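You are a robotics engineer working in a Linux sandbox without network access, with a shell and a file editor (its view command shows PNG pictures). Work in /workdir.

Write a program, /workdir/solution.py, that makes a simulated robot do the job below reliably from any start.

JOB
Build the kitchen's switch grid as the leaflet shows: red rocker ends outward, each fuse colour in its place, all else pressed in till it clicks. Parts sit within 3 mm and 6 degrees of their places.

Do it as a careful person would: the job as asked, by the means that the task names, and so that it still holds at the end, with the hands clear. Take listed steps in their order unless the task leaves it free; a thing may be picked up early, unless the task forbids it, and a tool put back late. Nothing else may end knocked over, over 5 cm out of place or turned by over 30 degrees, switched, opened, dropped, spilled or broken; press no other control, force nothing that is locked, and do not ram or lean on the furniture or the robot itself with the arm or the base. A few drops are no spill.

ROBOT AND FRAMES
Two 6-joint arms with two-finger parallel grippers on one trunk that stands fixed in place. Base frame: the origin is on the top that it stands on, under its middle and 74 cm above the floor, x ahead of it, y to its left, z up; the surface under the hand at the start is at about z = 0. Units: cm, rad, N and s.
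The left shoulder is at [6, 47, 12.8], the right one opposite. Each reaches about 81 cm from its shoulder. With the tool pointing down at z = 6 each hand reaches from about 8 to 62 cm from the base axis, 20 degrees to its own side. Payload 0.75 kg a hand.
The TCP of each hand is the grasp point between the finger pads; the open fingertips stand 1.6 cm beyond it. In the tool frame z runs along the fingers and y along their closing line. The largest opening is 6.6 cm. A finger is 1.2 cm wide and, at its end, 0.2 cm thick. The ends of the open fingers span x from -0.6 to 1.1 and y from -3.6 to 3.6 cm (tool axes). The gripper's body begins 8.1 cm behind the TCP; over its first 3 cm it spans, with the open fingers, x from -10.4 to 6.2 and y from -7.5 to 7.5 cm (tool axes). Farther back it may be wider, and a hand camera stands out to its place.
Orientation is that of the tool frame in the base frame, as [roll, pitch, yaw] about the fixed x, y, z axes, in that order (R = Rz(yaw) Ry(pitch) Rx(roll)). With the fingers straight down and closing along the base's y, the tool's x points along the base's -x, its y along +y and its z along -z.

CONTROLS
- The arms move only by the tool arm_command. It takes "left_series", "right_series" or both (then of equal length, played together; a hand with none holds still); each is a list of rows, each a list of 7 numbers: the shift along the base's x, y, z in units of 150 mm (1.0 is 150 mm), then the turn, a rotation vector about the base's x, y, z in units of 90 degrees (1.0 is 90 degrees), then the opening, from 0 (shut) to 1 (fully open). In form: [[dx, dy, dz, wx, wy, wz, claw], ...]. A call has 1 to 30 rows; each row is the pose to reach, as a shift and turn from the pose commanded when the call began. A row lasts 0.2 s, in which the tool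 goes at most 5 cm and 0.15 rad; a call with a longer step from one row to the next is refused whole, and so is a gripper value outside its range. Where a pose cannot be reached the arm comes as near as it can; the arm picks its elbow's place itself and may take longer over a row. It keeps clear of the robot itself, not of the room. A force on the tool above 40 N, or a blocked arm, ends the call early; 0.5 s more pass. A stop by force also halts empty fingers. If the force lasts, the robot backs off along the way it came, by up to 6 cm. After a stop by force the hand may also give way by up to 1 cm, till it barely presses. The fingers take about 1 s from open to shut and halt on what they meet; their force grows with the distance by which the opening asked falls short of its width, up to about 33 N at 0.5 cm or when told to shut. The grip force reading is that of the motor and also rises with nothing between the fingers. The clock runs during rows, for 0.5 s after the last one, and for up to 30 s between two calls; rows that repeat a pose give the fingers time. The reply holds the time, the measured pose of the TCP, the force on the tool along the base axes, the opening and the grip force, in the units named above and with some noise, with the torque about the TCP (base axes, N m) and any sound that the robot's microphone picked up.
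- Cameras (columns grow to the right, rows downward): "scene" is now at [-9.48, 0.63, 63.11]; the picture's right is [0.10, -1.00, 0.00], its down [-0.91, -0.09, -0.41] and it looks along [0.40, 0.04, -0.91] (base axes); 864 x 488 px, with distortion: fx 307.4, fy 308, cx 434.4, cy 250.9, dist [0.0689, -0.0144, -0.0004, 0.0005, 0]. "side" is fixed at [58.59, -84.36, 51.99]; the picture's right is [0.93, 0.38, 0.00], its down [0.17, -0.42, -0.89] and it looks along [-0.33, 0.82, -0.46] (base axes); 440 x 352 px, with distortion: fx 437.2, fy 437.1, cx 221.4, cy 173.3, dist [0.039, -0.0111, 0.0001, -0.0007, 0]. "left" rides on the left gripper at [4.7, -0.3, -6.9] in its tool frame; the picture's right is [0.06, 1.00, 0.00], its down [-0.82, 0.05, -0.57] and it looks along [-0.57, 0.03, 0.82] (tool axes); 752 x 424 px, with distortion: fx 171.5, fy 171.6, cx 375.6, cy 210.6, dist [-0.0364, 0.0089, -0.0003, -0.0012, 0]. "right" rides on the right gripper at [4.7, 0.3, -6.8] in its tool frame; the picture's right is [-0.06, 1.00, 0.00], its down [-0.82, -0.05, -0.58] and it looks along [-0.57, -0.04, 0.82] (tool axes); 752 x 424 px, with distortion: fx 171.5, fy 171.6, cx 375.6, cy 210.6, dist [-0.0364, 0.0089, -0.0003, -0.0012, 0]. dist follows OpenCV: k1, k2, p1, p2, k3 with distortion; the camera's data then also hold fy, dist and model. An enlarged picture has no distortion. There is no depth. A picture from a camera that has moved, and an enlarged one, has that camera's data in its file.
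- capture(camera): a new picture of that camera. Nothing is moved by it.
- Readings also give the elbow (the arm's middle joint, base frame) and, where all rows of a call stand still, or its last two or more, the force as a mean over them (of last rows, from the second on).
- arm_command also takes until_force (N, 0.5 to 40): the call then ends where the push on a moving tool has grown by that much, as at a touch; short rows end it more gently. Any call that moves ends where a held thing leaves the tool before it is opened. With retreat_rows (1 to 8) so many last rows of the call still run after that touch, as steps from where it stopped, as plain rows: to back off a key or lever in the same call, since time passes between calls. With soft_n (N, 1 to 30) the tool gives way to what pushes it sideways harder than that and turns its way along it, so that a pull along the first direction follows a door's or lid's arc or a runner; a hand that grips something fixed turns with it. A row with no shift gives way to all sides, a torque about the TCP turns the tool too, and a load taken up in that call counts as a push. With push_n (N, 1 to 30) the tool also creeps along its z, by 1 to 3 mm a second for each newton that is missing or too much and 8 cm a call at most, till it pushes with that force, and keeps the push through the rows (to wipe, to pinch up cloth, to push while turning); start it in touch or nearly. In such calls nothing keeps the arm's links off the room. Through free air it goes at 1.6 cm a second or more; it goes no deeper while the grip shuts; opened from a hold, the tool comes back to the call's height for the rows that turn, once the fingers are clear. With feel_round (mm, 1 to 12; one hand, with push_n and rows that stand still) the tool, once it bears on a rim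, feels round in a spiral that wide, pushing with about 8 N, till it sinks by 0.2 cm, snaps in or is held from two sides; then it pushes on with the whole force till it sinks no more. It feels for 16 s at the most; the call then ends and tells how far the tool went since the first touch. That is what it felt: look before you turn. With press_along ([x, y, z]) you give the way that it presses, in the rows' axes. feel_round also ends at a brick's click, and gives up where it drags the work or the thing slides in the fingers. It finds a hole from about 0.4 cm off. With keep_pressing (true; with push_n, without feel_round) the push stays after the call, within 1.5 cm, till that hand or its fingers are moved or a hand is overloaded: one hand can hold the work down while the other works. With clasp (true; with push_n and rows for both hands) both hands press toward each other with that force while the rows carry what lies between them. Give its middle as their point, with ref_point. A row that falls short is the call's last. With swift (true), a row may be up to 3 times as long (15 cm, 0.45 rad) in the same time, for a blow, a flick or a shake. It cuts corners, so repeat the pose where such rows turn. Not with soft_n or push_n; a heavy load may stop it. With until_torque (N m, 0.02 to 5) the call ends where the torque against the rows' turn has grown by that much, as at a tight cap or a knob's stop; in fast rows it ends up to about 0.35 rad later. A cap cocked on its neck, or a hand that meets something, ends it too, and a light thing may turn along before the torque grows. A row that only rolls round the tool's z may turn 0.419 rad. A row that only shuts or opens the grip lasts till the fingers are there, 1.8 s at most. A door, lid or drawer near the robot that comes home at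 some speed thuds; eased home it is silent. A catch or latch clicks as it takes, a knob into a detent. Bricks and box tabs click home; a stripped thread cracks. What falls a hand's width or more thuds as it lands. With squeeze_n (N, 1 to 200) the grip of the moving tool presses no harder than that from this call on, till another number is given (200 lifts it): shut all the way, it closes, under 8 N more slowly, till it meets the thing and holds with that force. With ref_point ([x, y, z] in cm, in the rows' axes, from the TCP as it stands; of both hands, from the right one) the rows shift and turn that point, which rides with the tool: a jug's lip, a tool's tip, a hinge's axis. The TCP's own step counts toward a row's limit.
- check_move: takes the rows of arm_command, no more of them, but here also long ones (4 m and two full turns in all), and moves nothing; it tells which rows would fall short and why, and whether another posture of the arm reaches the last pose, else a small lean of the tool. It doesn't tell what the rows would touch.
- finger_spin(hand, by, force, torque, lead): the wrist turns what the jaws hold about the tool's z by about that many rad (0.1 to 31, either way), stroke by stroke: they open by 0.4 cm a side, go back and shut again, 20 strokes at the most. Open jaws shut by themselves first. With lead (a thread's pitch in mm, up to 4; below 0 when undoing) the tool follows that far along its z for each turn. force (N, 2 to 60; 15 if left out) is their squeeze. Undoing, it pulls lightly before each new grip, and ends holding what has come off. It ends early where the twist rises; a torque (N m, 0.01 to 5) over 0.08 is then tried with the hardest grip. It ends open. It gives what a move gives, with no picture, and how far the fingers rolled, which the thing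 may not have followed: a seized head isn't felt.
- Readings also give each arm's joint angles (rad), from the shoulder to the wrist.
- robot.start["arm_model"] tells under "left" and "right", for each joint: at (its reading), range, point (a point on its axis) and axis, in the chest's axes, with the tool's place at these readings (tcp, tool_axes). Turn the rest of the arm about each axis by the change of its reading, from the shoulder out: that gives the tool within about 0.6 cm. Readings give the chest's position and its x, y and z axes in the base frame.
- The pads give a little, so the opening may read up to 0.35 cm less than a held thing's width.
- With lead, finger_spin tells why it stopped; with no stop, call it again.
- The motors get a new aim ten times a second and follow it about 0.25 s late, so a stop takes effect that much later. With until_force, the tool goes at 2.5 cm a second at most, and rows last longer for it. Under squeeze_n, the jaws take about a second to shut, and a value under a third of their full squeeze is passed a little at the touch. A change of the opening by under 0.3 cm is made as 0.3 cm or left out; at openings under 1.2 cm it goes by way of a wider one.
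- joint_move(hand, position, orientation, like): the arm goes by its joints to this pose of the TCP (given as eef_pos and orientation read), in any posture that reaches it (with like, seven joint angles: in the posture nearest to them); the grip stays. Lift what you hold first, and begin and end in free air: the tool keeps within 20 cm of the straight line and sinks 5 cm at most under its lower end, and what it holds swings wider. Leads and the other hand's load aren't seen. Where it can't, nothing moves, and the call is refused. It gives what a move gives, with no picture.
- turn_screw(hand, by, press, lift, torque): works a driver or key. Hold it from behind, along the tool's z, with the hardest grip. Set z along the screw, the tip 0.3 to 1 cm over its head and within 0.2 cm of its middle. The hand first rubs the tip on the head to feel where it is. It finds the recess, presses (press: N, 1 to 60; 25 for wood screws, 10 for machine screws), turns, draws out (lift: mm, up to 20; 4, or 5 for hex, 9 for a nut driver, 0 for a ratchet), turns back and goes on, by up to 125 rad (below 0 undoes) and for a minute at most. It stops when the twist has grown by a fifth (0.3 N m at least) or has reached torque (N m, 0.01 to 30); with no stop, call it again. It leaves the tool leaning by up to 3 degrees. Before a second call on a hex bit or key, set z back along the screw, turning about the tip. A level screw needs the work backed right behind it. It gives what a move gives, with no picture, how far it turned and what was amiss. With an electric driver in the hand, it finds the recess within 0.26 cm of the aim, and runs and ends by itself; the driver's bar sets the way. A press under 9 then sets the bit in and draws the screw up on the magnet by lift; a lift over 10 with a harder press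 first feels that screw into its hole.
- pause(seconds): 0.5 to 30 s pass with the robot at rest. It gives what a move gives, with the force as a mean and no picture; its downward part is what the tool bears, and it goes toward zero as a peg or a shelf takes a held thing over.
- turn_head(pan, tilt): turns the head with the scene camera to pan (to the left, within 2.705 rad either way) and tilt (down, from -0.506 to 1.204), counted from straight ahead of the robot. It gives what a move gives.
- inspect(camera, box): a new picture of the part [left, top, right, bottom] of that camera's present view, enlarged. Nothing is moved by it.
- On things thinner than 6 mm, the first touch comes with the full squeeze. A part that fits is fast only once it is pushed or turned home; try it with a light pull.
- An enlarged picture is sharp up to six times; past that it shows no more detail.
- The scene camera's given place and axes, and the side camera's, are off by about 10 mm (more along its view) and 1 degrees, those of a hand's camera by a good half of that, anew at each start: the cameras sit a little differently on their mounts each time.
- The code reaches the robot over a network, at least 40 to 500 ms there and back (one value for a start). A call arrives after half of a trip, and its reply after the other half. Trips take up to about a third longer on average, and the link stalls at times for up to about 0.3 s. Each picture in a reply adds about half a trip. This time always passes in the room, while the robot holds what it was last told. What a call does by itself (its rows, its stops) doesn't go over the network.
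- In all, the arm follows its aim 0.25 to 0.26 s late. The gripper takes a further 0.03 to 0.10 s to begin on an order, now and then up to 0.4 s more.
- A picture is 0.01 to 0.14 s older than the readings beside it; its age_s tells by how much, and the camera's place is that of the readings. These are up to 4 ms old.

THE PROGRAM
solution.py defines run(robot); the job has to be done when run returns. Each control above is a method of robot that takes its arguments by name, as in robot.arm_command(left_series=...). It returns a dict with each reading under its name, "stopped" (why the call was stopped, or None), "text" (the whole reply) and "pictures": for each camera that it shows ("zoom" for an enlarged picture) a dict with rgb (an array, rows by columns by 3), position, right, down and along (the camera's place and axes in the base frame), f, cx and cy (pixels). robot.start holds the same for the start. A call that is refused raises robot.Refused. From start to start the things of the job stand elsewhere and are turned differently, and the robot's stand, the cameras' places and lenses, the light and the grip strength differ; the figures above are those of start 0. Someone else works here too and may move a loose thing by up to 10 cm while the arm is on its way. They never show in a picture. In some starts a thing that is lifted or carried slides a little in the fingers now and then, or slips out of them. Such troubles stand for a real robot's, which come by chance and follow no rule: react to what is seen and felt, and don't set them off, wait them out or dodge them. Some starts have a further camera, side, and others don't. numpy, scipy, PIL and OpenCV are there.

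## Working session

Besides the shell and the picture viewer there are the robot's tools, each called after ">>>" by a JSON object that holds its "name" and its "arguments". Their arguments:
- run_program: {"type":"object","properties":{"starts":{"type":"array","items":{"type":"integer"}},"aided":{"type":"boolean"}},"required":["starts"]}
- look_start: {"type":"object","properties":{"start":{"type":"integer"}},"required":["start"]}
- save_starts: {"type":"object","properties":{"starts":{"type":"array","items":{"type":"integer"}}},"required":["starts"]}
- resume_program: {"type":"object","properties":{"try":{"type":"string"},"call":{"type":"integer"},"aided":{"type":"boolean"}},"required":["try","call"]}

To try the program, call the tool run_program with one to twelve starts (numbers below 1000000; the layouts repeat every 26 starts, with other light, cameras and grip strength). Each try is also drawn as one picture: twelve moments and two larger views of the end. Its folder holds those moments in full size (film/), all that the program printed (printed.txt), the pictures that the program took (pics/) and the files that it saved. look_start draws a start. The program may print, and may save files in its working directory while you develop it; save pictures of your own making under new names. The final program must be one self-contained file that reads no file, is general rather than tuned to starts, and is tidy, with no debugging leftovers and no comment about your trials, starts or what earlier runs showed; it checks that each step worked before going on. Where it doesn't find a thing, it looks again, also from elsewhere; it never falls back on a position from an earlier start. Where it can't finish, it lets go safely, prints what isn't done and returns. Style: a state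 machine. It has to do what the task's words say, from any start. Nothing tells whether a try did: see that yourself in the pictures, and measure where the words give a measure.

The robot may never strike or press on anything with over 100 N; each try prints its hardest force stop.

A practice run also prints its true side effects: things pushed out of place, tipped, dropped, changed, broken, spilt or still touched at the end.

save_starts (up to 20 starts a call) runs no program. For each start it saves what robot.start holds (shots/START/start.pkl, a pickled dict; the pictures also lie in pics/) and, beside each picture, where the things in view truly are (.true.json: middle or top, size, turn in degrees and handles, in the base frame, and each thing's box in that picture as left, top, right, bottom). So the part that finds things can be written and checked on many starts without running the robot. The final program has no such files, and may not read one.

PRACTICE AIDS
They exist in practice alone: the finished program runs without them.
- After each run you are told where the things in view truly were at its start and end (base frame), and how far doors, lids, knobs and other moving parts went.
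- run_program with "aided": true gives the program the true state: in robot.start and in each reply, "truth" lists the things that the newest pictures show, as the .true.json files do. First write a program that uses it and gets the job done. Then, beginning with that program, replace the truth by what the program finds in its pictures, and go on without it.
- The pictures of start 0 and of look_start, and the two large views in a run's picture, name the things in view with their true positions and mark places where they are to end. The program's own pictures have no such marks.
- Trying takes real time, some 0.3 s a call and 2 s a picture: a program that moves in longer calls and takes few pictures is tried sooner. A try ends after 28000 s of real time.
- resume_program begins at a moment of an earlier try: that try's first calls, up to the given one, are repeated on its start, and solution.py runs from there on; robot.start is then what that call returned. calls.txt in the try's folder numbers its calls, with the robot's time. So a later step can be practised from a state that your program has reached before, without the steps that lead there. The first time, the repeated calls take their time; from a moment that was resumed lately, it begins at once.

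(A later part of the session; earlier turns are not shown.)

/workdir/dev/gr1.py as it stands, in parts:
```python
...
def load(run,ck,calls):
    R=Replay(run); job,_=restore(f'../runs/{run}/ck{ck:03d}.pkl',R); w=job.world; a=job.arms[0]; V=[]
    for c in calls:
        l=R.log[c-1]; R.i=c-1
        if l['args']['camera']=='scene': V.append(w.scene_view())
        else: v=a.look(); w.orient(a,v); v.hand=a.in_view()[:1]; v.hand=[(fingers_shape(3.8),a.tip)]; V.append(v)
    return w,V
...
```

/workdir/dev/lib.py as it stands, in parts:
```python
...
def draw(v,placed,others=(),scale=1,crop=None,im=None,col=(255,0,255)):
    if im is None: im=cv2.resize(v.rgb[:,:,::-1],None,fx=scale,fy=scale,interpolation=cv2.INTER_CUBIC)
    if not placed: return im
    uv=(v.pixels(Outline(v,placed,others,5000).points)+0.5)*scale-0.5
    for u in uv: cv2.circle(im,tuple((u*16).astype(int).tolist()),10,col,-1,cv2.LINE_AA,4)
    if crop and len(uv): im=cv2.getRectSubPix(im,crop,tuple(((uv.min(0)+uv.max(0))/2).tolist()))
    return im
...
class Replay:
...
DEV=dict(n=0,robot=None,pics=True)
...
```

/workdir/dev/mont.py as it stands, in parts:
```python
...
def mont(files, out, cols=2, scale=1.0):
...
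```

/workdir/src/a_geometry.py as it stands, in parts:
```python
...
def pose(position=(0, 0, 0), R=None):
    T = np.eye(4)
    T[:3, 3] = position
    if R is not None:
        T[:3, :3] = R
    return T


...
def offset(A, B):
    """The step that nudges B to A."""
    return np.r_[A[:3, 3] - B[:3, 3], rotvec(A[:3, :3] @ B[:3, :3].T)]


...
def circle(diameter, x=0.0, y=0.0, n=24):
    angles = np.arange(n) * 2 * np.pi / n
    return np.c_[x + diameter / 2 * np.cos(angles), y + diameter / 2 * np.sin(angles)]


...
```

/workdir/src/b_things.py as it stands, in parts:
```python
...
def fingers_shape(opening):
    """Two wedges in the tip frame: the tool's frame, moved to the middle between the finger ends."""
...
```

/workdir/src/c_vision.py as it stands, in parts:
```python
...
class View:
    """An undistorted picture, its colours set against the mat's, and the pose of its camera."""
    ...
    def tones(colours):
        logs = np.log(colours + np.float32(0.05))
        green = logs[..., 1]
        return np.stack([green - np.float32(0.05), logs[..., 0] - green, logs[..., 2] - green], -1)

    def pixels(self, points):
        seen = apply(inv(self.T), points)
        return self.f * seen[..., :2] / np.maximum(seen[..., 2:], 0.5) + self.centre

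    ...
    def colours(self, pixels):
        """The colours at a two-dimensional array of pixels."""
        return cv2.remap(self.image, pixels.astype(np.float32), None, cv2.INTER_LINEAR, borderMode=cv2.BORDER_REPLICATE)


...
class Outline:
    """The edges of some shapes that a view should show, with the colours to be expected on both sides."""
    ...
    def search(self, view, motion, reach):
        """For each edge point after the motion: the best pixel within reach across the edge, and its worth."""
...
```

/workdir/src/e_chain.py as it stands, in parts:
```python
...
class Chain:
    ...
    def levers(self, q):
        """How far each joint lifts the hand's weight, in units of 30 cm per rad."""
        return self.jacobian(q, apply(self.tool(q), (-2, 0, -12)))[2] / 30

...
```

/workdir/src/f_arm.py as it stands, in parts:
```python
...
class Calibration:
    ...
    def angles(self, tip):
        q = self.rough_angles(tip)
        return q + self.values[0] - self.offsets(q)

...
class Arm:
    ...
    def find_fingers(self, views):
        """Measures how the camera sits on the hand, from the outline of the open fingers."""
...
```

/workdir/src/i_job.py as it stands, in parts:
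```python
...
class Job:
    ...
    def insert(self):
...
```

```bash
cd /workdir; grep -v '^ *$' runs/011_start11/printed.txt | grep -v '^  [a-z ]\{10\} \[' | cut -c1-170 | head -42; ls runs/011_start11/*.jpg runs/011_start1/*.jpg| tr '\n' ' '; cat dev/mont.py 2>/dev/null || cat mont.py; grep -n TEXT runs/011_start1/printed.txt
```

```text
[0 0s] begin
switch board [36.39 24.03 -0.  ] -90.0 0.5
frame [41.9  24.05  2.9 ] -90.0 0.6
housing [25.3 -1.4  0. ] -174.4 0.62
fuse board [ 36.38 -27.96  -0.  ] -90.0 0.6
plate [ 42.68 -27.97   2.7 ] -90.0 0.4
[14 5s] calibrate
fingers right [ 0.94  0.13 -0.79] [0.34, 0.29, 0.28]
    orient right blur 47 tries 0 sup 0.66 n 263 [ 12.9  -1.5   2.5  -1.   11.3 -63.4]
    orient right blur 11 tries 0 sup 0.60 n 432 [-2.  -1.2 -1.  10.3 -2.5  4.8]
    orient right blur 8 tries 0 sup 0.57 n 368 [-0.6  0.2 -0.4  2.4  0.6  3.2]
    orient right blur 5 tries 0 sup 0.57 n 221 [-0.5 -0.7  0.2  0.3 -1.4 -1.5]
fingers left [0.25 0.35 0.47] [0.28, 0.26, 0.23]
TROUBLE the left camera does not show its fingers
[31 52s] recover
  follow housing [ 0.01  0.   -0.   -0.    0.    0.  ] 0.64
  follow frame [ 0.01  0.01  0.    0.   -0.    0.  ] 0.6
  follow plate [ 0.02  0.    0.   -0.   -0.   -0.  ] 0.41
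[41 57s] choose
[41 57s] approach
  PLAN left grommet [22.8 32.6  2. ] tilt 0 w2.6 slant 0 -> 0 seat [28.7 -1.1  1.9] cost 0.0
    orient left blur 75 tries 5 sup 0.43 n 169 [ 14.8  -7.5   3.8  -1.  -27.8 -71.3]
    examine grommet q1.15 sup0.45 tilt 0 False [-0.   0.2 -0.1 -0.   0.   1.7]
[43 73s] grasp
    width 2.43 of 2.60 [ 0.2 -0.5  0.2  0.   0.2  0.3]
[46 79s] line_up
    orient left blur 22 tries 2 sup 0.17 n 286 [ 2.6 -1.1 -1.3  3.  -2.3 -0.1]
    hold sup 0.20 n 78 [ 1.9  2.6  0.7  1.2 -1.   0. ]
    housing sup 0.35 n 127 [-1.1 -0.6  0.2 -0.   0.   0.2]
    over [ 2.4  0.3  7.6  0.1 -0.1 -0.6]
    orient left blur 23 tries 2 sup 0.15 n 274 [ 2.7 -0.7 -1.2  3.3 -2.  -0.1]
    hold sup 0.15 n 77 [ 1.5  1.9  0.5  0.6 -0.5 -0. ]
    housing sup 0.36 n 116 [-1.1 -1.3  0.1 -0.   0.   0.2]
    over [ 1.4  1.   2.  -0.2 -0.   0.1]
    orient left blur 23 tries 2 sup 0.15 n 278 [ 2.9 -0.7 -1.4  3.  -2.   0.1]
    hold sup 0.18 n 78 [ 1.7  2.6  0.7  0.9 -1.1  0. ]
    housing sup 0.33 n 117 [-1.1 -1.2  0.3 -0.   0.   0.2]
    over [ 1.5 -0.   2.  -0.3 -0.   0. ]
    orient left blur 23 tries 2 sup 0.16 n 274 [ 2.3 -0.7 -1.3  2.8 -2.6 -0.4]
    hold sup 0.17 n 78 [ 1.7  2.6  0.7  0.7 -1.1  0. ]
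    housing sup 0.33 n 118 [-0.7 -1.2  0.2 -0.   0.   0.2]
    over [ 1.5 -0.7  2.  -0.6 -0.1  0.1]
runs/011_start1/d033_examine.jpg runs/011_start1/d038_hold.jpg runs/011_start1/d055_press.jpg runs/011_start1/d063_seated.jpg runs/011_start11/d043_examine.jpg runs/011_start11/d048_hold.jpg runs/011_start11/d052_hold.jpg runs/011_start11/d056_hold.jpg runs/011_start11/d060_hold.jpg runs/011_start11/d081_hold.jpg runs/011_start11/d085_hold.jpg runs/011_start11/d089_hold.jpg runs/011_start11/d093_hold.jpg import sys, cv2, numpy as np
def mont(files, out, cols=2, scale=1.0):
    ims=[cv2.imread(f) if isinstance(f,str) else f for f in files]
    ims=[cv2.resize(i,None,fx=scale,fy=scale,interpolation=cv2.INTER_AREA if scale<1 else cv2.INTER_CUBIC) for i in ims]
    h=max(i.shape[0] for i in ims); w=max(i.shape[1] for i in ims)
    rows=(len(ims)+cols-1)//cols
    M=np.zeros((rows*h,cols*w,3),np.uint8)
    for k,i in enumerate(ims):
        M[k//cols*h:k//cols*h+i.shape[0],k%cols*w:k%cols*w+i.shape[1]]=i
    cv2.imwrite(out,M)
if __name__=='__main__':
    mont(sys.argv[4:],sys.argv[1],int(sys.argv[2]),float(sys.argv[3]))
75:   TEXT left joints allow a turn about the tool's z of: [2.793, -3.142] | stopped in row 5 (left hand): the held thing left the tool; the commanded pose is now the measured one
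```

```bash
cd /workdir; cat > dev/f1.py <<'E'
import sys; sys.path.insert(0,'/workdir/dev')
from lib import *
cv2.setNumThreads(1)
run=sys.argv[1]; hand=sys.argv[2]
d=pickle.load(open(f'/workdir/runs/{run}/log.pkl','rb'))
class R: start=d['start']
arm=Arm(R,hand); vs=[]
for l in d['log']:
    if l['name']=='inspect' and l['args']['camera']==hand and len(vs)<4:
        p=dict(l['reply']['pictures']['zoom']); p['rgb']=cv2.imdecode(p['rgb'],1); vs.append(View(p,arm.mount,arm.cast))
m0=arm.mount.copy()
try: arm.find_fingers(vs)
except Trouble as e: print(e)
ims=[]
for v in vs:
    v.T=arm.mount; ims.append(draw(v,[(fingers_shape(6.6),np.eye(4))]))
mont(ims,'/workdir/v/a.png',2,0.9); print(arm.cast, vs[0].rgb.shape)
E
OMP_NUM_THREADS=1 python dev/f1.py 011_start11 left
```

```text
fingers left [0.25 0.35 0.47] [0.28, 0.26, 0.23]
the left camera does not show its fingers
[0.951 1.    1.113] (421, 752, 3)
```

View /workdir/v/a.png

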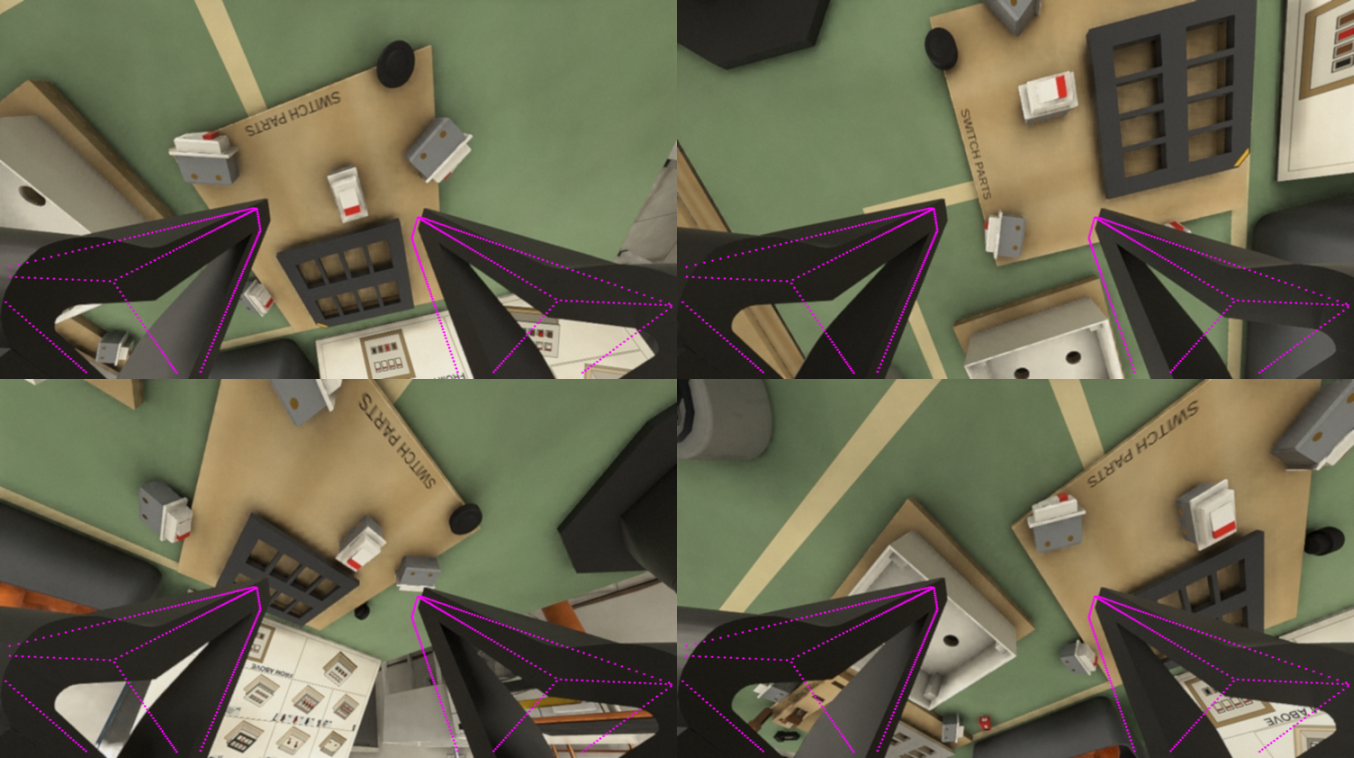

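```bash
cd /workdir; cat > dev/f2.py <<'E'
import sys; sys.path.insert(0,'/workdir/dev')
from lib import *
cv2.setNumThreads(1)
ims=[]
for run,hand in (('011_start11','left'),('011_start11','right'),('011_start0','left'),('011_start9','left')):
    d=pickle.load(open(f'/workdir/runs/{run}/log.pkl','rb'))
    class R: start=d['start']
    arm=Arm(R,hand); vs=[]
    for l in d['log']:
        if l['name']=='inspect' and l['args']['camera']==hand and len(vs)<4:
            p=dict(l['reply']['pictures']['zoom']); p['rgb']=cv2.imdecode(p['rgb'],1); vs.append(View(p,arm.mount,arm.cast))
    shape=fingers_shape(6.6)
    v=vs[1]
    starts=[pose(s) for s in itertools.product(np.linspace(-1.6, 1.6, 4), np.linspace(-1.8, 1.8, 5), np.linspace(-2, 2, 5))]
    spread=(3, 3, 3, 0.004, 0.004, 0.004)
    f=max((Fit(v,[(shape,T)],T,(),(20,12,6,3),spread,120) for T in starts),key=lambda f:f.support)
    o=Outline(v,[(shape,f.T)]); found,ac,w=o.search(v,np.eye(4),2)
    im=v.rgb[:,:,::-1].copy()
    for u,ww in zip(v.pixels(o.points),w): cv2.circle(im,tuple(u.astype(int).tolist()),1,(0,int(255*min(1,ww*1.5)),255),-1)
    ims.append(im[170:])
    px=v.pixels(o.points); t=v.tones(v.colours(np.stack([px-3*ac,px+3*ac])))
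    for k in range(2):
        m=o.sides[k]==FINGER; print(run,hand,round(f.support,2),m.sum(),np.percentile(t[k][m],(25,50,75),axis=0).T.round(2).tolist())
mont(ims,'/workdir/v/a.png',2,1)
E
OMP_NUM_THREADS=1 python dev/f2.py
```

```text
011_start11 left 0.22 333 [[-1.21, -1.03, -0.85], [-0.02, 0.0, 0.02], [-0.09, -0.07, -0.03]]
011_start11 left 0.22 414 [[-1.15, -0.93, -0.8], [-0.02, -0.0, 0.01], [-0.11, -0.07, -0.03]]
011_start11 right 0.27 188 [[-1.29, -0.92, -0.82], [-0.03, -0.01, 0.01], [-0.08, -0.06, -0.02]]
011_start11 right 0.27 213 [[-1.1, -0.85, -0.59], [-0.04, -0.02, 0.02], [-0.13, -0.07, -0.03]]
011_start0 left 0.37 321 [[-1.07, -0.81, -0.62], [-0.02, -0.0, 0.01], [-0.06, -0.03, 0.0]]
011_start0 left 0.37 381 [[-1.07, -0.83, -0.48], [-0.02, -0.0, 0.01], [-0.06, -0.03, 0.01]]
011_start9 left 0.53 204 [[-0.97, -0.77, -0.62], [-0.03, -0.01, 0.0], [-0.06, -0.03, 0.0]]
011_start9 left 0.53 215 [[-1.16, -0.8, -0.58], [-0.03, -0.02, 0.01], [-0.05, -0.03, 0.01]]
```

View /workdir/v/a.png

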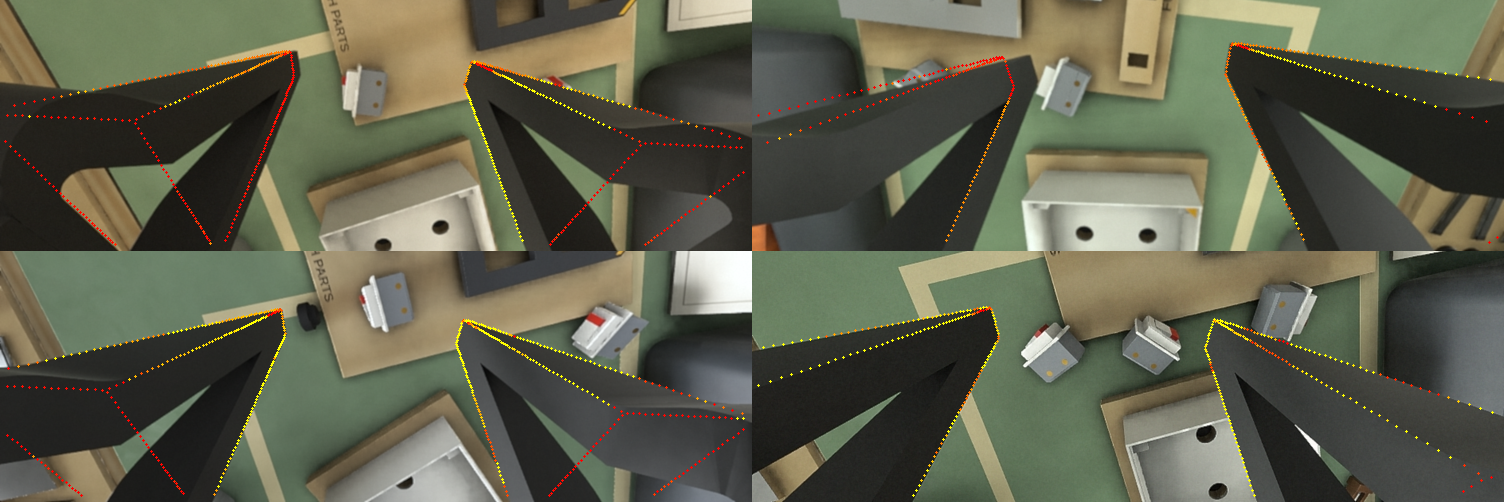

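```bash
cd /workdir; cat > dev/f3.py <<'E'
import sys; sys.path.insert(0,'/workdir/dev')
from lib import *
cv2.setNumThreads(1)
ims=[]
for run,hand in (('011_start11','left'),('011_start11','right'),('011_start0','left'),('011_start0','right'),('011_start1','left'),('011_start9','left')):
    d=pickle.load(open(f'/workdir/runs/{run}/log.pkl','rb'))
    class R: start=d['start']
    arm=Arm(R,hand); vs=[]; w=None
    for l in d['log']:
        w=l['reply'].get(hand+'_grip_width',w)
        if l['name']=='inspect' and l['args']['camera']==hand and len(vs)<4:
            p=dict(l['reply']['pictures']['zoom']); p['rgb']=cv2.imdecode(p['rgb'],1); vs.append(View(p,arm.mount,arm.cast)); ww=w
    print(run,hand,'width',ww,'f',arm.whole['f'],vs[0].f,vs[0].centre,arm.mount[:3,3])
    for op in (6.0,6.3,6.6,6.9):
      shape=fingers_shape(op)
      for sp in (0.004,0.03):
        v=vs[1]
        starts=[pose(s) for s in itertools.product(np.linspace(-1.6, 1.6, 4), np.linspace(-1.8, 1.8, 5), np.linspace(-2, 2, 5))]
        spread=(3, 3, 3, sp,sp,sp)
        f=max((Fit(v,[(shape,T)],T,(),(20,12,6,3,2,2),spread,120) for T in starts),key=lambda f:f.support)
        print('  ',op,sp,round(f.support,2),offset(f.T,np.eye(4)).round(3))
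E
OMP_NUM_THREADS=1 python dev/f3.py
```

```text
011_start11 left width 6.59 f 171.5 247.3 [374.6 283.4] [ 4.313 -0.27  -8.421]
   6.0 0.004 0.21 [ 0.834  0.076 -1.139 -0.     0.    -0.   ]
   6.0 0.03 0.28 [ 0.857 -0.007 -1.294 -0.001 -0.    -0.014]
   6.3 0.004 0.26 [ 0.423  0.314 -0.001 -0.    -0.     0.001]
   6.3 0.03 0.3 [ 0.701 -0.017 -0.917 -0.001 -0.002 -0.016]
   6.6 0.004 0.24 [ 0.294  0.287  0.292  0.    -0.    -0.001]
   6.6 0.03 0.25 [ 0.521 -0.003 -0.458  0.    -0.003 -0.015]
   6.9 0.004 0.24 [ 0.061  0.36   0.946 -0.    -0.     0.   ]
   6.9 0.03 0.25 [ 0.059  0.362  0.919 -0.006 -0.003 -0.002]
011_start11 right width 6.59 f 171.5 246.3 [376.1 283.9] [ 4.307  0.341 -8.472]
   6.0 0.004 0.27 [ 1.525 -0.129 -2.447 -0.     0.001 -0.   ]
   6.0 0.03 0.32 [ 1.518 -0.156 -2.586 -0.006 -0.002 -0.016]
   6.3 0.004 0.26 [ 1.384 -0.151 -2.038 -0.     0.001 -0.   ]
   6.3 0.03 0.3 [ 1.379 -0.176 -2.194 -0.004 -0.002 -0.015]
   6.6 0.004 0.27 [ 0.863  0.119 -0.468  0.    -0.    -0.   ]
   6.6 0.03 0.3 [ 1.243 -0.197 -1.794 -0.002 -0.    -0.014]
   6.9 0.004 0.32 [ 0.742  0.15  -0.179 -0.001 -0.     0.001]
   6.9 0.03 0.32 [ 0.752  0.173 -0.222 -0.003 -0.     0.003]
011_start0 left width 6.6 f 171.5 246.3 [375.4 282.4] [ 4.334 -0.213 -8.42 ]
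   6.0 0.004 0.48 [ 0.524 -0.093 -0.984 -0.001 -0.001  0.002]
   6.0 0.03 0.45 [ 0.524 -0.067 -1.018 -0.007 -0.005  0.002]
   6.3 0.004 0.44 [ 0.343 -0.075 -0.57  -0.001 -0.     0.002]
   6.3 0.03 0.44 [ 0.331 -0.062 -0.544 -0.005 -0.004  0.003]
   6.6 0.004 0.41 [ 0.155 -0.061 -0.12  -0.001 -0.     0.002]
   6.6 0.03 0.41 [ 0.14  -0.05  -0.1   -0.005 -0.005  0.003]
   6.9 0.004 0.37 [-0.036 -0.06   0.342 -0.001 -0.     0.002]
   6.9 0.03 0.39 [-0.028 -0.045  0.284 -0.005 -0.004  0.003]
011_start0 right width 6.6 f 171.5 246.3 [375.4 283.9] [ 4.305  0.303 -8.51 ]
   6.0 0.004 0.65 [ 0.476 -0.042 -1.77   0.001  0.    -0.001]
   6.0 0.03 0.67 [ 0.479 -0.046 -1.763  0.01   0.003  0.003]
   6.3 0.004 0.64 [ 0.272 -0.056 -1.309  0.001  0.001 -0.001]
   6.3 0.03 0.66 [ 0.284 -0.065 -1.334  0.01   0.002  0.003]
   6.6 0.004 0.62 [ 0.081 -0.081 -0.891  0.001  0.001 -0.001]
   6.6 0.03 0.63 [ 0.08  -0.084 -0.888  0.01  -0.     0.003]
   6.9 0.004 0.54 [-0.105 -0.09  -0.49   0.001  0.001 -0.001]
   6.9 0.03 0.55 [-0.097 -0.091 -0.52   0.009 -0.001  0.003]
011_start1 left width 6.6 f 171.5 246.4 [374.  282.5] [ 4.368 -0.316 -8.431]
   6.0 0.004 0.32 [-0.29   0.436 -0.05   0.     0.    -0.001]
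   6.0 0.03 0.34 [-0.29   0.425 -0.043 -0.003  0.001 -0.006]
   6.3 0.004 0.35 [-0.529  0.473  0.462  0.     0.    -0.001]
   6.3 0.03 0.35 [-0.525  0.458  0.459 -0.001  0.002 -0.006]
   6.6 0.004 0.32 [-0.781  0.517  1.052  0.    -0.    -0.001]
   6.6 0.03 0.34 [-0.785  0.5    1.04  -0.001  0.    -0.006]
   6.9 0.004 0.33 [-1.001  0.554  1.471  0.     0.    -0.001]
   6.9 0.03 0.35 [-0.999  0.536  1.481  0.002  0.002 -0.004]
011_start9 left width 6.59 f 171.5 247.3 [374.  283.4] [ 4.3   -0.287 -8.419]
   6.0 0.004 0.29 [ 0.54  -0.264 -0.965 -0.     0.    -0.   ]
   6.0 0.03 0.32 [ 0.83  -1.116 -1.47   0.015  0.005 -0.02 ]
   6.3 0.004 0.53 [ 0.931 -0.726 -1.941  0.001  0.001 -0.001]
   6.3 0.03 0.56 [ 0.95  -0.738 -1.949  0.005  0.007 -0.001]
   6.6 0.004 0.54 [ 0.777 -0.758 -1.563  0.001  0.001 -0.002]
   6.6 0.03 0.57 [ 0.79  -0.765 -1.567  0.006  0.006 -0.001]
   6.9 0.004 0.52 [ 0.614 -0.774 -1.159  0.001  0.001 -0.001]
   6.9 0.03 0.54 [ 0.63  -0.787 -1.179  0.003  0.005 -0.002]
```

```bash
cd /workdir; cp -r src dev/src011; cat > dev/mv1.py <<'E'
import sys; sys.path.insert(0,'/workdir/dev')
import lib, io, contextlib
from lib import *
cv2.setNumThreads(1); DEV['pics']=False
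rec=[]
old=Arm.move
def move(s,*steps,pace=Arm.CALM,force=None,touching=False,hold=0):
    q0=s.q.copy(); a0=s.aim.copy(); P=[x for x in steps if np.ndim(x)]
    goal=s.calibration.angles(P[-1]) if P else None
    prev=s.calibration.angles(P[-2]) if len(P)>1 else q0
    oa=Arm.observe_aim; box={}
    def obs(s2,before): box['aim']=s2.aim.copy(); oa(s2,before)
    Arm.observe_aim=obs
    try: old(s,*steps,pace=pace,force=force,touching=touching,hold=hold)
    finally: Arm.observe_aim=oa
    if P: rec.append(dict(hand=s.hand,q0=q0,prev=prev,goal=goal,q=s.q.copy(),a0=a0,aim=box.get('aim',s.aim.copy()),aim2=s.aim.copy(),sag=s.sag(s.q),free=force is None and not touching,force=force,F=s.force.copy(),pace=pace,err=offset(s.tip,P[-1]),call=s.robot.i,lev=s.chain.levers(s.q)))
Arm.move=move
run=sys.argv[1]
robot=Replay(run); out=io.StringIO()
try:
  with contextlib.redirect_stdout(out):
    job=Job(robot); state=job.begin; S=job.world.steps
    job.world.steps=[S[0][:1],S[1],S[2][1:3],S[3][1:2],S[4][1:2],S[5]]
    while state:
        try: state=state()
        except Trouble as e: state=job.recover
except End as e: print(e)
pickle.dump(rec,open(f'/workdir/dev/mv_{run}.pkl','wb')); print(len(rec))
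E
export OMP_NUM_THREADS=1; (python dev/mv1.py 011_start9; python dev/mv1.py 011_start1) & (python dev/mv1.py 011_start0;python dev/mv1.py 011_start11); wait
```

```text
log ends
195
log ends
121
log ends
41
log ends
53
```

```bash
cd /workdir; cat > dev/mv2.py <<'E'
import pickle,glob,numpy as np
np.set_printoptions(precision=1,suppress=True,linewidth=200)
R=[r for f in glob.glob('dev/mv_011*.pkl') for r in pickle.load(open(f,'rb'))]
F=[r for r in R if r['free'] and r['call']>31]
print(len(R),len(F))
for name,sel in (('fast',lambda r:r['pace'][0]>5),('calm',lambda r:r['pace'][0]<5)):
  S=[r for r in F if sel(r)]; print(name,len(S),'tip err rms mm',np.sqrt(np.mean([r['err'][:3]**2 for r in S],0))*10)
  for j in range(6):
    d=np.array([(r['goal']-r['prev'])[j] for r in S])*1e3; e=np.array([(r['q']-r['goal'])[j] for r in S])*1e3
    row=[]
    for a,b in ((0,1),(1,2),(2,4),(4,8),(8,16),(16,50),(50,1e4)):
        m=(abs(d)>=a)&(abs(d)<b); x=e[m]*np.sign(d[m])
        row.append('%3d %5.1f+-%3.1f'%(m.sum(),x.mean(),x.std()) if m.sum()>1 else ' '*14)
    print(' j%d'%(j+1),' |'.join(row),' bias %.1f'%e.mean())
print('lag when moved (aim-q-sag)*sign')
for j in range(6):
    S=[r for r in F if abs((r['q']-r['q0'])[j])>0.004 and r['pace'][0]<5]
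    s=np.array([np.sign((r['q']-r['q0'])[j]) for r in S]); l=np.array([(r['aim']-r['q']-r['sag'])[j] for r in S])*1e3
    print(' j%d'%(j+1),'+: %.1f+-%.1f'%(l[s>0].mean(),l[s>0].std()),' -: %.1f+-%.1f'%(l[s<0].mean(),l[s<0].std()))
R=pickle.load(open('dev/mv_011_start9.pkl','rb'))
for r in R:
    if 35<r['call']<44 or 126<r['call']<139: print(r['call'],'d',(r['goal']-r['q0'])*1e3,'moved',(r['q']-r['q0'])*1e3,'lag',(r['aim']-r['q']-r['sag'])*1e3,'err',r['err'][:3]*10)
E
python dev/mv2.py
```

```text
410 202
fast 46 tip err rms mm [2.9 2.3 3.8]
 j1  34  -0.9+-5.5 |               |               |               |               |               | 11   4.4+-13.2  bias 1.0
 j2   2  16.2+-6.1 |               |  6   6.0+-6.5 |               |  5   3.4+-6.9 | 10  -1.8+-9.5 | 22   5.3+-14.5  bias -3.4
 j3                |               |  5   4.4+-3.6 |               |  3  -4.1+-6.9 | 13   6.2+-12.7 | 25   2.2+-21.8  bias 5.6
 j4  25   0.1+-3.1 |  5   4.3+-5.1 |  2   1.6+-0.2 |  3  -4.6+-2.8 |  2   4.0+-1.6 |  3   5.5+-2.3 |  6   9.4+-19.3  bias 1.9
 j5                |               |               |  5   5.4+-2.1 |               | 10   4.3+-12.6 | 29  -3.1+-15.4  bias -2.0
 j6  21  -0.8+-6.3 |  2  -5.3+-5.7 |  3   1.4+-6.1 |               |  2  -9.0+-6.8 |               | 17   1.5+-17.5  bias 0.2
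calm 156 tip err rms mm [1.6 1.5 2.4]
 j1  39  -0.1+-1.3 | 14  -1.2+-0.8 | 38  -2.0+-1.7 | 38  -2.5+-3.6 | 11   0.9+-5.8 | 12  -0.5+-3.9 |  4   3.6+-5.8  bias 0.6
 j2   8  -0.9+-1.3 | 15  -1.2+-2.1 | 31  -1.8+-2.3 | 23  -2.1+-3.1 | 28  -1.2+-7.8 | 44   0.1+-7.0 |  7  -1.6+-2.1  bias 1.7
 j3   9  -1.4+-2.1 |  8   0.2+-1.2 | 21  -0.1+-2.9 | 29  -0.8+-3.9 | 20  -1.2+-6.7 | 43  -3.1+-8.4 | 26  -0.8+-12.7  bias 0.4
 j4  57   0.4+-1.9 | 36   0.3+-2.2 | 30  -0.6+-2.3 | 16  -0.1+-3.4 |  8  -2.8+-2.2 |  4  -5.0+-2.4 |  5  -3.6+-4.7  bias 0.4
 j5   8   0.2+-3.4 |  8   0.5+-2.7 | 20  -0.3+-2.7 | 28  -0.0+-5.1 | 12  -0.1+-6.1 | 34  -2.3+-5.2 | 46  -1.7+-7.7  bias 0.3
 j6  27   0.1+-2.3 | 24  -0.3+-2.1 | 37  -2.0+-1.8 | 37  -2.1+-3.2 | 17  -2.6+-5.1 |  7  -1.0+-6.0 |  7  -2.9+-8.1  bias 0.1
lag when moved (aim-q-sag)*sign
 j1 +: 3.8+-4.6  -: -2.5+-4.6
 j2 +: 5.3+-5.9  -: -10.6+-6.6
 j3 +: 7.6+-6.2  -: -9.1+-11.8
 j4 +: -0.3+-3.1  -: -2.1+-5.4
 j5 +: 1.2+-7.5  -: -3.1+-5.8
 j6 +: 3.9+-6.2  -: -3.2+-5.1
37 d [-292.9  429.5 -733.    -0.1  294.   -67.5] moved [-287.9  423.7 -697.9   -1.7  264.8  -54.5] lag [ -5.2  14.5 -27.3   1.4  27.2 -12.1] err [-0.7  5.2 -7.1]
39 d [ -5.3  21.5 -39.3   0.9  27.  -11.8] moved [ -0.8  16.1 -18.1   0.2  16.6  -9.5] lag [ -9.2  14.1 -29.1   1.3  12.4  -6.8] err [-0.6  4.7 -3.3]
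40 d [ -4.5   5.4 -21.2   0.6  10.4  -2.3] moved [ -2.4   3.2 -11.8   3.5   7.5  -4.2] lag [ -6.6  10.5 -17.3  -2.4   4.8  -1.1] err [ 0.1  2.8 -1.5]
41 d [-2.1  2.2 -9.4 -2.9  2.8  1.9] moved [ -0.2   4.2 -15.5  -0.7   5.4   1.8] lag [-5.   3.4 -1.7 -4.2 -1.   2.5] err [ 1.8 -0.3  0.7]
42 d [ -2.    9.4  17.   -2.3 -24.9   0.2] moved [  0.3   7.1   1.9  -1.2 -14.8   3.6] lag [ -5.2  13.7  24.4  -2.5 -12.1  -3.2] err [ 2.8 -1.9  5.3]
43 d [ -2.4   2.3  15.1  -1.1 -10.1  -3.4] moved [-1.6  0.7 -1.8  3.3  2.9 -5. ] lag [ -2.6  -1.9  27.6  -4.  -15.    0.1] err [ 2.7 -1.9  5.4]
129 d [ -916.6   599.1 -1244.     -9.6   638.6  2276.1] moved [ -919.3   589.  -1244.4   -11.3   635.5  2274. ] lag [2.7 9.6 8.3 1.7 1.3 2.2] err [-1.  -1.8  5.5]
131 d [  8.9 -17.9  93.8 -11.7 -85.4   9.5] moved [ 14.6 -12.3  98.6 -11.  -81.4  14.3] lag [ -0.8 -14.4   3.   -3.2  -6.1  -0.3] err [ 1.5  3.6 -4.4]
132 d [-5.8 -5.6 -4.7 -0.7 -4.1 -4.7] moved [ 0.7 -1.2 -3.  -1.4 -1.1 -7.2] lag [-11.3 -12.8  -8.9   0.2  -4.8  -1.7] err [ 2.1  2.8 -2.8]
133 d [-6.5 -4.4 -1.7  0.7 -3.   2.5] moved [-2.9 -0.2 -3.3 -0.7 -1.8  1.2] lag [ -8.5 -12.1  -2.5   2.1  -2.7   4.4] err [ 1.3  0.9 -1.8]
135 d [ -3.7   8.7 -21.8   0.3  19.   -4.4] moved [-2.9  0.8 -7.5  3.8 11.5 -1.5] lag [ -5.1  16.6 -22.1  -3.3   9.5  -6.9] err [ 0.2  1.9 -0.1]
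136 d [ -0.9   7.8 -14.3  -3.6   7.4  -2.8] moved [ -0.2   7.5 -22.8  -0.9  13.6  -0. ] lag [-2.   9.   0.8 -4.8 -4.2 -6.1] err [ 1.1 -0.   2.7]
137 d [-0.7  0.3  8.6 -2.7 -6.3 -2.8] moved [ -0.   -0.5  15.7  -3.2 -17.1  -2.6] lag [-1.7  1.5  0.7 -1.4  8.9 -3.4] err [ 0.6 -0.4 -1.8]
138 d [ -0.6   3.4  16.5   0.4 -15.6   0.3] moved [ -0.3   0.9  20.1  -1.4 -19.1   2.2] lag [-1.3 12.4  5.8  2.4  1.6 -1.5] err [-0.2 -0.1  0.2]
```

```bash
cd /workdir; cat > dev/mv3.py <<'E'
import pickle,glob,numpy as np,sys
np.set_printoptions(precision=0,suppress=True,linewidth=200,formatter={'float':lambda x:'%4.0f'%x})
R=pickle.load(open(f'dev/mv_{sys.argv[1]}.pkl','rb')); L=pickle.load(open(f'runs/{sys.argv[1]}/log.pkl','rb'))['log']
cum={'left':0,'right':0}
for r in R:
    if r['free']:
        cum[r['hand']]=cum[r['hand']]+r['aim2']-r['aim']
        if r['hand']=='left' and int(sys.argv[2])<r['call']<int(sys.argv[3]):
            l=L[r['call']-1]; n=len(l['args']['left_series']); dt=l['reply']['time_s']-[x['reply']['time_s'] for x in L[:r['call']-1] if 'time_s' in x['reply']][-1]
            print('%3d'%r['call'],'n%2d %.1fs'%(n,dt),'mv',np.clip((r['q']-r['q0'])*1e3,-99,99),'rawlag',(r['aim2']-cum['left']-r['q']-r['sag'])*1e3,'cum',cum['left']*1e3,'F',r['F'])
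E
python dev/mv3.py 011_start9 20 140
```

```text
 24 n 3 1.3s mv [ -99   99   36  -12  -99  -99] rawlag [   3   20  -37   -4   13   -6] cum [  -4  -11   30    5  -10    3] F [  -3    3   -2]
 26 n 7 2.5s mv [ -99   99  -99   99   99   99] rawlag [  -9    9   -8   -0   -4  -11] cum [   1   -5   14    4   -1    9] F [  -2    5   -2]
 28 n11 3.3s mv [ -99  -99   99   99  -99  -99] rawlag [  -9   -6    8   -4   -4  -25] cum [   3   -4    5    5    1   16] F [   1   -4    1]
 30 n 7 2.4s mv [  90   97  -99  -99  -84   99] rawlag [  -4   17   -8   -8  -10   -9] cum [   6   -7    2    5    5   15] F [  -2    4   -2]
 32 n 4 3.9s mv [  99  -22   99  -57  -99   99] rawlag [   3   11   12   -7   -5   -4] cum [   5  -12   -0    5    4   12] F [   0   -0    2]
 34 n 1 1.9s mv [   0   20   18    1  -32   -4] rawlag [   7   13    8  -10   -1   -8] cum [   3  -10   -0    6    3   12] F [   0   -1    3]
 35 n 1 0.9s mv [   4   40   26   -3  -64    0] rawlag [   4   13   10   -9   -5   -4] cum [   3   -9   -1    6    3   11] F [   0   -2    2]
 37 n 5 1.7s mv [ -99   99  -99   -2   99  -54] rawlag [  -8   23  -27   -4   25  -23] cum [   3  -10    6    6   -5   13] F [   0   -1    2]
 39 n 1 1.4s mv [  -1   16  -18    0   17   -9] rawlag [ -12   24  -35   -4   17  -20] cum [   3  -12   11    6   -7   14] F [  -5    6    2]
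 40 n 1 0.9s mv [  -2    3  -12    3    7   -4] rawlag [ -10   22  -28   -8   12  -15] cum [   4  -12   17    6   -9   12] F [  -3    6    1]
 41 n 1 0.9s mv [  -0    4  -16   -1    5    2] rawlag [  -9   15  -19  -10    8   -9] cum [   4   -7   13    6   -7   12] F [  -3    6    0]
 54 n 1 0.9s mv [  -1  -26  -65    1   99    0] rawlag [  -3  -13    2   -7  -10  -12] cum [   4   -2    4    6    1   12] F [   0    0   -3]
 56 n 1 0.9s mv [   0    2   23    3  -38   -1] rawlag [  -2   15   14   -9   -4   -9] cum [   4   -3    0    6    1   12] F [  -0   -1    2]
 57 n 1 0.9s mv [   0    2    4   -4   -3    2] rawlag [  -3   13   14   -7   -1   -9] cum [   4   -3   -3    5    1   12] F [   0    0    3]
 58 n 1 0.9s mv [  -0   -1    5    7    2   -1] rawlag [  -3   11   12  -10   -1  -11] cum [   4   -3   -4   10    1   12] F [   1    1    1]
 67 n 2 1.7s mv [   0  -27  -30   -1   67    0] rawlag [  -4   -9  -11   -9    2  -12] cum [   4   -1   -1   10    1   12] F [   1   -1   -2]
 69 n 6 2.4s mv [  99  -99   99   -6  -99   99] rawlag [  -9   31   -7   -5   -3  -10] cum [  12  -23    7    6    1   14] F [   0    0    2]
 71 n 1 1.3s mv [ -17   41    1    8  -17   -8] rawlag [  -8   22   -2   -5  -14  -14] cum [   8  -19    7    6    5   12] F [  -2    2    0]
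 72 n 1 1.0s mv [   6   35   16   -2  -65    2] rawlag [   1   18   11   -8  -14   -6] cum [   7  -16    3    6    7   12] F [   0   -1    2]
 73 n 1 0.8s mv [   1   -1    3    2   -6    2] rawlag [   1   -2   11   -9   -9   -8] cum [   6  -11   -0    6    7   12] F [   4   -1   -1]
 74 n 1 1.0s mv [   2    1    2   -6    2    1] rawlag [  -1   -8   13   -4  -11  -12] cum [   6   -5   -2    2    8   12] F [   4   -3   -1]
 76 n 6 1.9s mv [ -99   99  -99    4   99  -99] rawlag [  -6    7   19   -3  -28  -25] cum [   2   -3  -15    4   19   19] F [  -2    7   -1]
 78 n 3 1.7s mv [  99   99  -99   -1   69   99] rawlag [  -8   15   -2   -7  -11  -10] cum [   7   -4  -12    4   17   17] F [  -5    6   -2]
 80 n 1 1.3s mv [ -20    4   40    5  -47   -4] rawlag [  -5   14   12   -3  -13  -16] cum [   5   -4  -10    4   15   15] F [   1   -0    1]
 81 n 1 0.9s mv [   6   -0   -4   -1    5    3] rawlag [   1   10   -2   -5  -12  -12] cum [   4   -4   -8    4   15   15] F [  -2    3   -1]
 92 n 1 0.9s mv [   3   -5  -72    1   86   -1] rawlag [  -7  -21    9   -5  -14  -14] cum [   4    7  -12    4   15   15] F [   0   -1   -3]
 94 n 1 0.9s mv [  21  -58   99   -1  -56   19] rawlag [  -9  -19   24   -3  -18  -18] cum [   9    8  -13    4   15   21] F [   5   -8   -0]
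 95 n 1 0.9s mv [ -12   -4    9    2   -7  -10] rawlag [ -12  -14   15   -4  -11  -23] cum [   7    8   -9    4   11   19] F [   5   -8   -0]
104 n 2 1.7s mv [   0  -20  -50    1   70   -1] rawlag [  -7  -15   -2   -5   -8  -17] cum [   7    7   -8    4   11   19] F [   0    0   -3]
107 n 4 1.5s mv [  99  -99   99  -99  -99  -99] rawlag [   1   18   18  -15  -33    1] cum [   5  -14   -9   11   22    3] F [   1   -1    3]
109 n 3 3.2s mv [ -99  -53   99   99  -99  -99] rawlag [  -8   10   17   -4  -33  -17] cum [   4  -16   -9    9   26    7] F [   1    1    0]
111 n 1 1.7s mv [  34   -1   21  -43  -48   57] rawlag [   4    3   18  -17  -29    3] cum [   3  -15  -10   11   26    5] F [   3   -1   -0]
112 n 1 0.9s mv [   2   39   26   -5  -63    5] rawlag [   3   19   22  -12  -36   -1] cum [   3  -14  -11   10   28    5] F [   1   -1    3]
115 n 4 1.6s mv [   0   -9    9    1  -13   -0] rawlag [  -3   14   15   -6  -25   -9] cum [   3  -16  -10   10   27    5] F [   1   -1    2]
117 n 1 1.5s mv [   7   22    3    1  -27    1] rawlag [   2   16   19  -10  -27  -13] cum [   3  -14  -10   10   27    6] F [   0   -1    2]
118 n 1 0.9s mv [   1   37   30    0  -65   -1] rawlag [  -3   17   20  -10  -30  -13] cum [   3  -13  -10   10   27    6] F [   2   -1    2]
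121 n 4 1.5s mv [   1   -1   -5   -1    1    1] rawlag [  -5    7   17   -6  -27  -12] cum [   3  -13  -13   10   27    6] F [   1    0    0]
123 n 1 1.5s mv [   3    2   12    4  -23    3] rawlag [  -7    8   25   -7  -29   -9] cum [   3  -13  -13   10   27    6] F [   1    0    2]
124 n 1 0.9s mv [  -1   47   39    5  -77   -1] rawlag [  -8   12   16  -13  -21  -12] cum [   3  -12  -13   11   26    6] F [   0    0    2]
125 n 1 0.9s mv [   1    3   -4   -7    8    1] rawlag [  -7  -10    5  -10  -24  -11] cum [   3   -4  -13    9   26    6] F [  -0   -0   -3]
126 n 1 1.0s mv [  -0  -11   -1    1   -3   -0] rawlag [  -8   -7   12   -6  -23  -12] cum [   3   -2  -13    9   25    6] F [   3    1   -2]
129 n 4 1.5s mv [ -99   99  -99  -11   99   99] rawlag [  -0   12   21   -7  -24   -4] cum [  -3   -3  -25    6   26    8] F [  -1    2    0]
131 n 1 1.4s mv [  15  -12   99  -11  -81   14] rawlag [   2  -12   28   -9  -32   -8] cum [  -1   -1  -23    6   28   10] F [   5   -8    2]
132 n 1 0.9s mv [   1   -1   -3   -1   -1   -7] rawlag [ -11  -12   14   -6  -32  -11] cum [   3    1  -23    6   29    8] F [  -1    2   -2]
133 n 1 0.9s mv [  -3   -0   -3   -1   -2    1] rawlag [ -12  -13   21   -4  -32   -3] cum [   5    2  -23    6   29    8] F [   1   -2   -1]
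135 n 1 1.4s mv [  -3    1   -7    4   12   -2] rawlag [ -10   15    1  -10  -20  -14] cum [   5   -0  -12    7   26    9] F [  -4    7   -3]
136 n 1 0.8s mv [  -0    7  -23   -1   14   -0] rawlag [  -7   10   12  -11  -31  -15] cum [   5   -1  -18    8   31    9] F [  -5    7   -1]
137 n 1 0.9s mv [  -0   -0   16   -3  -17   -3] rawlag [  -7    2   18   -9  -22  -13] cum [   5   -1  -13    8   23    9] F [   3   -4    1]
```

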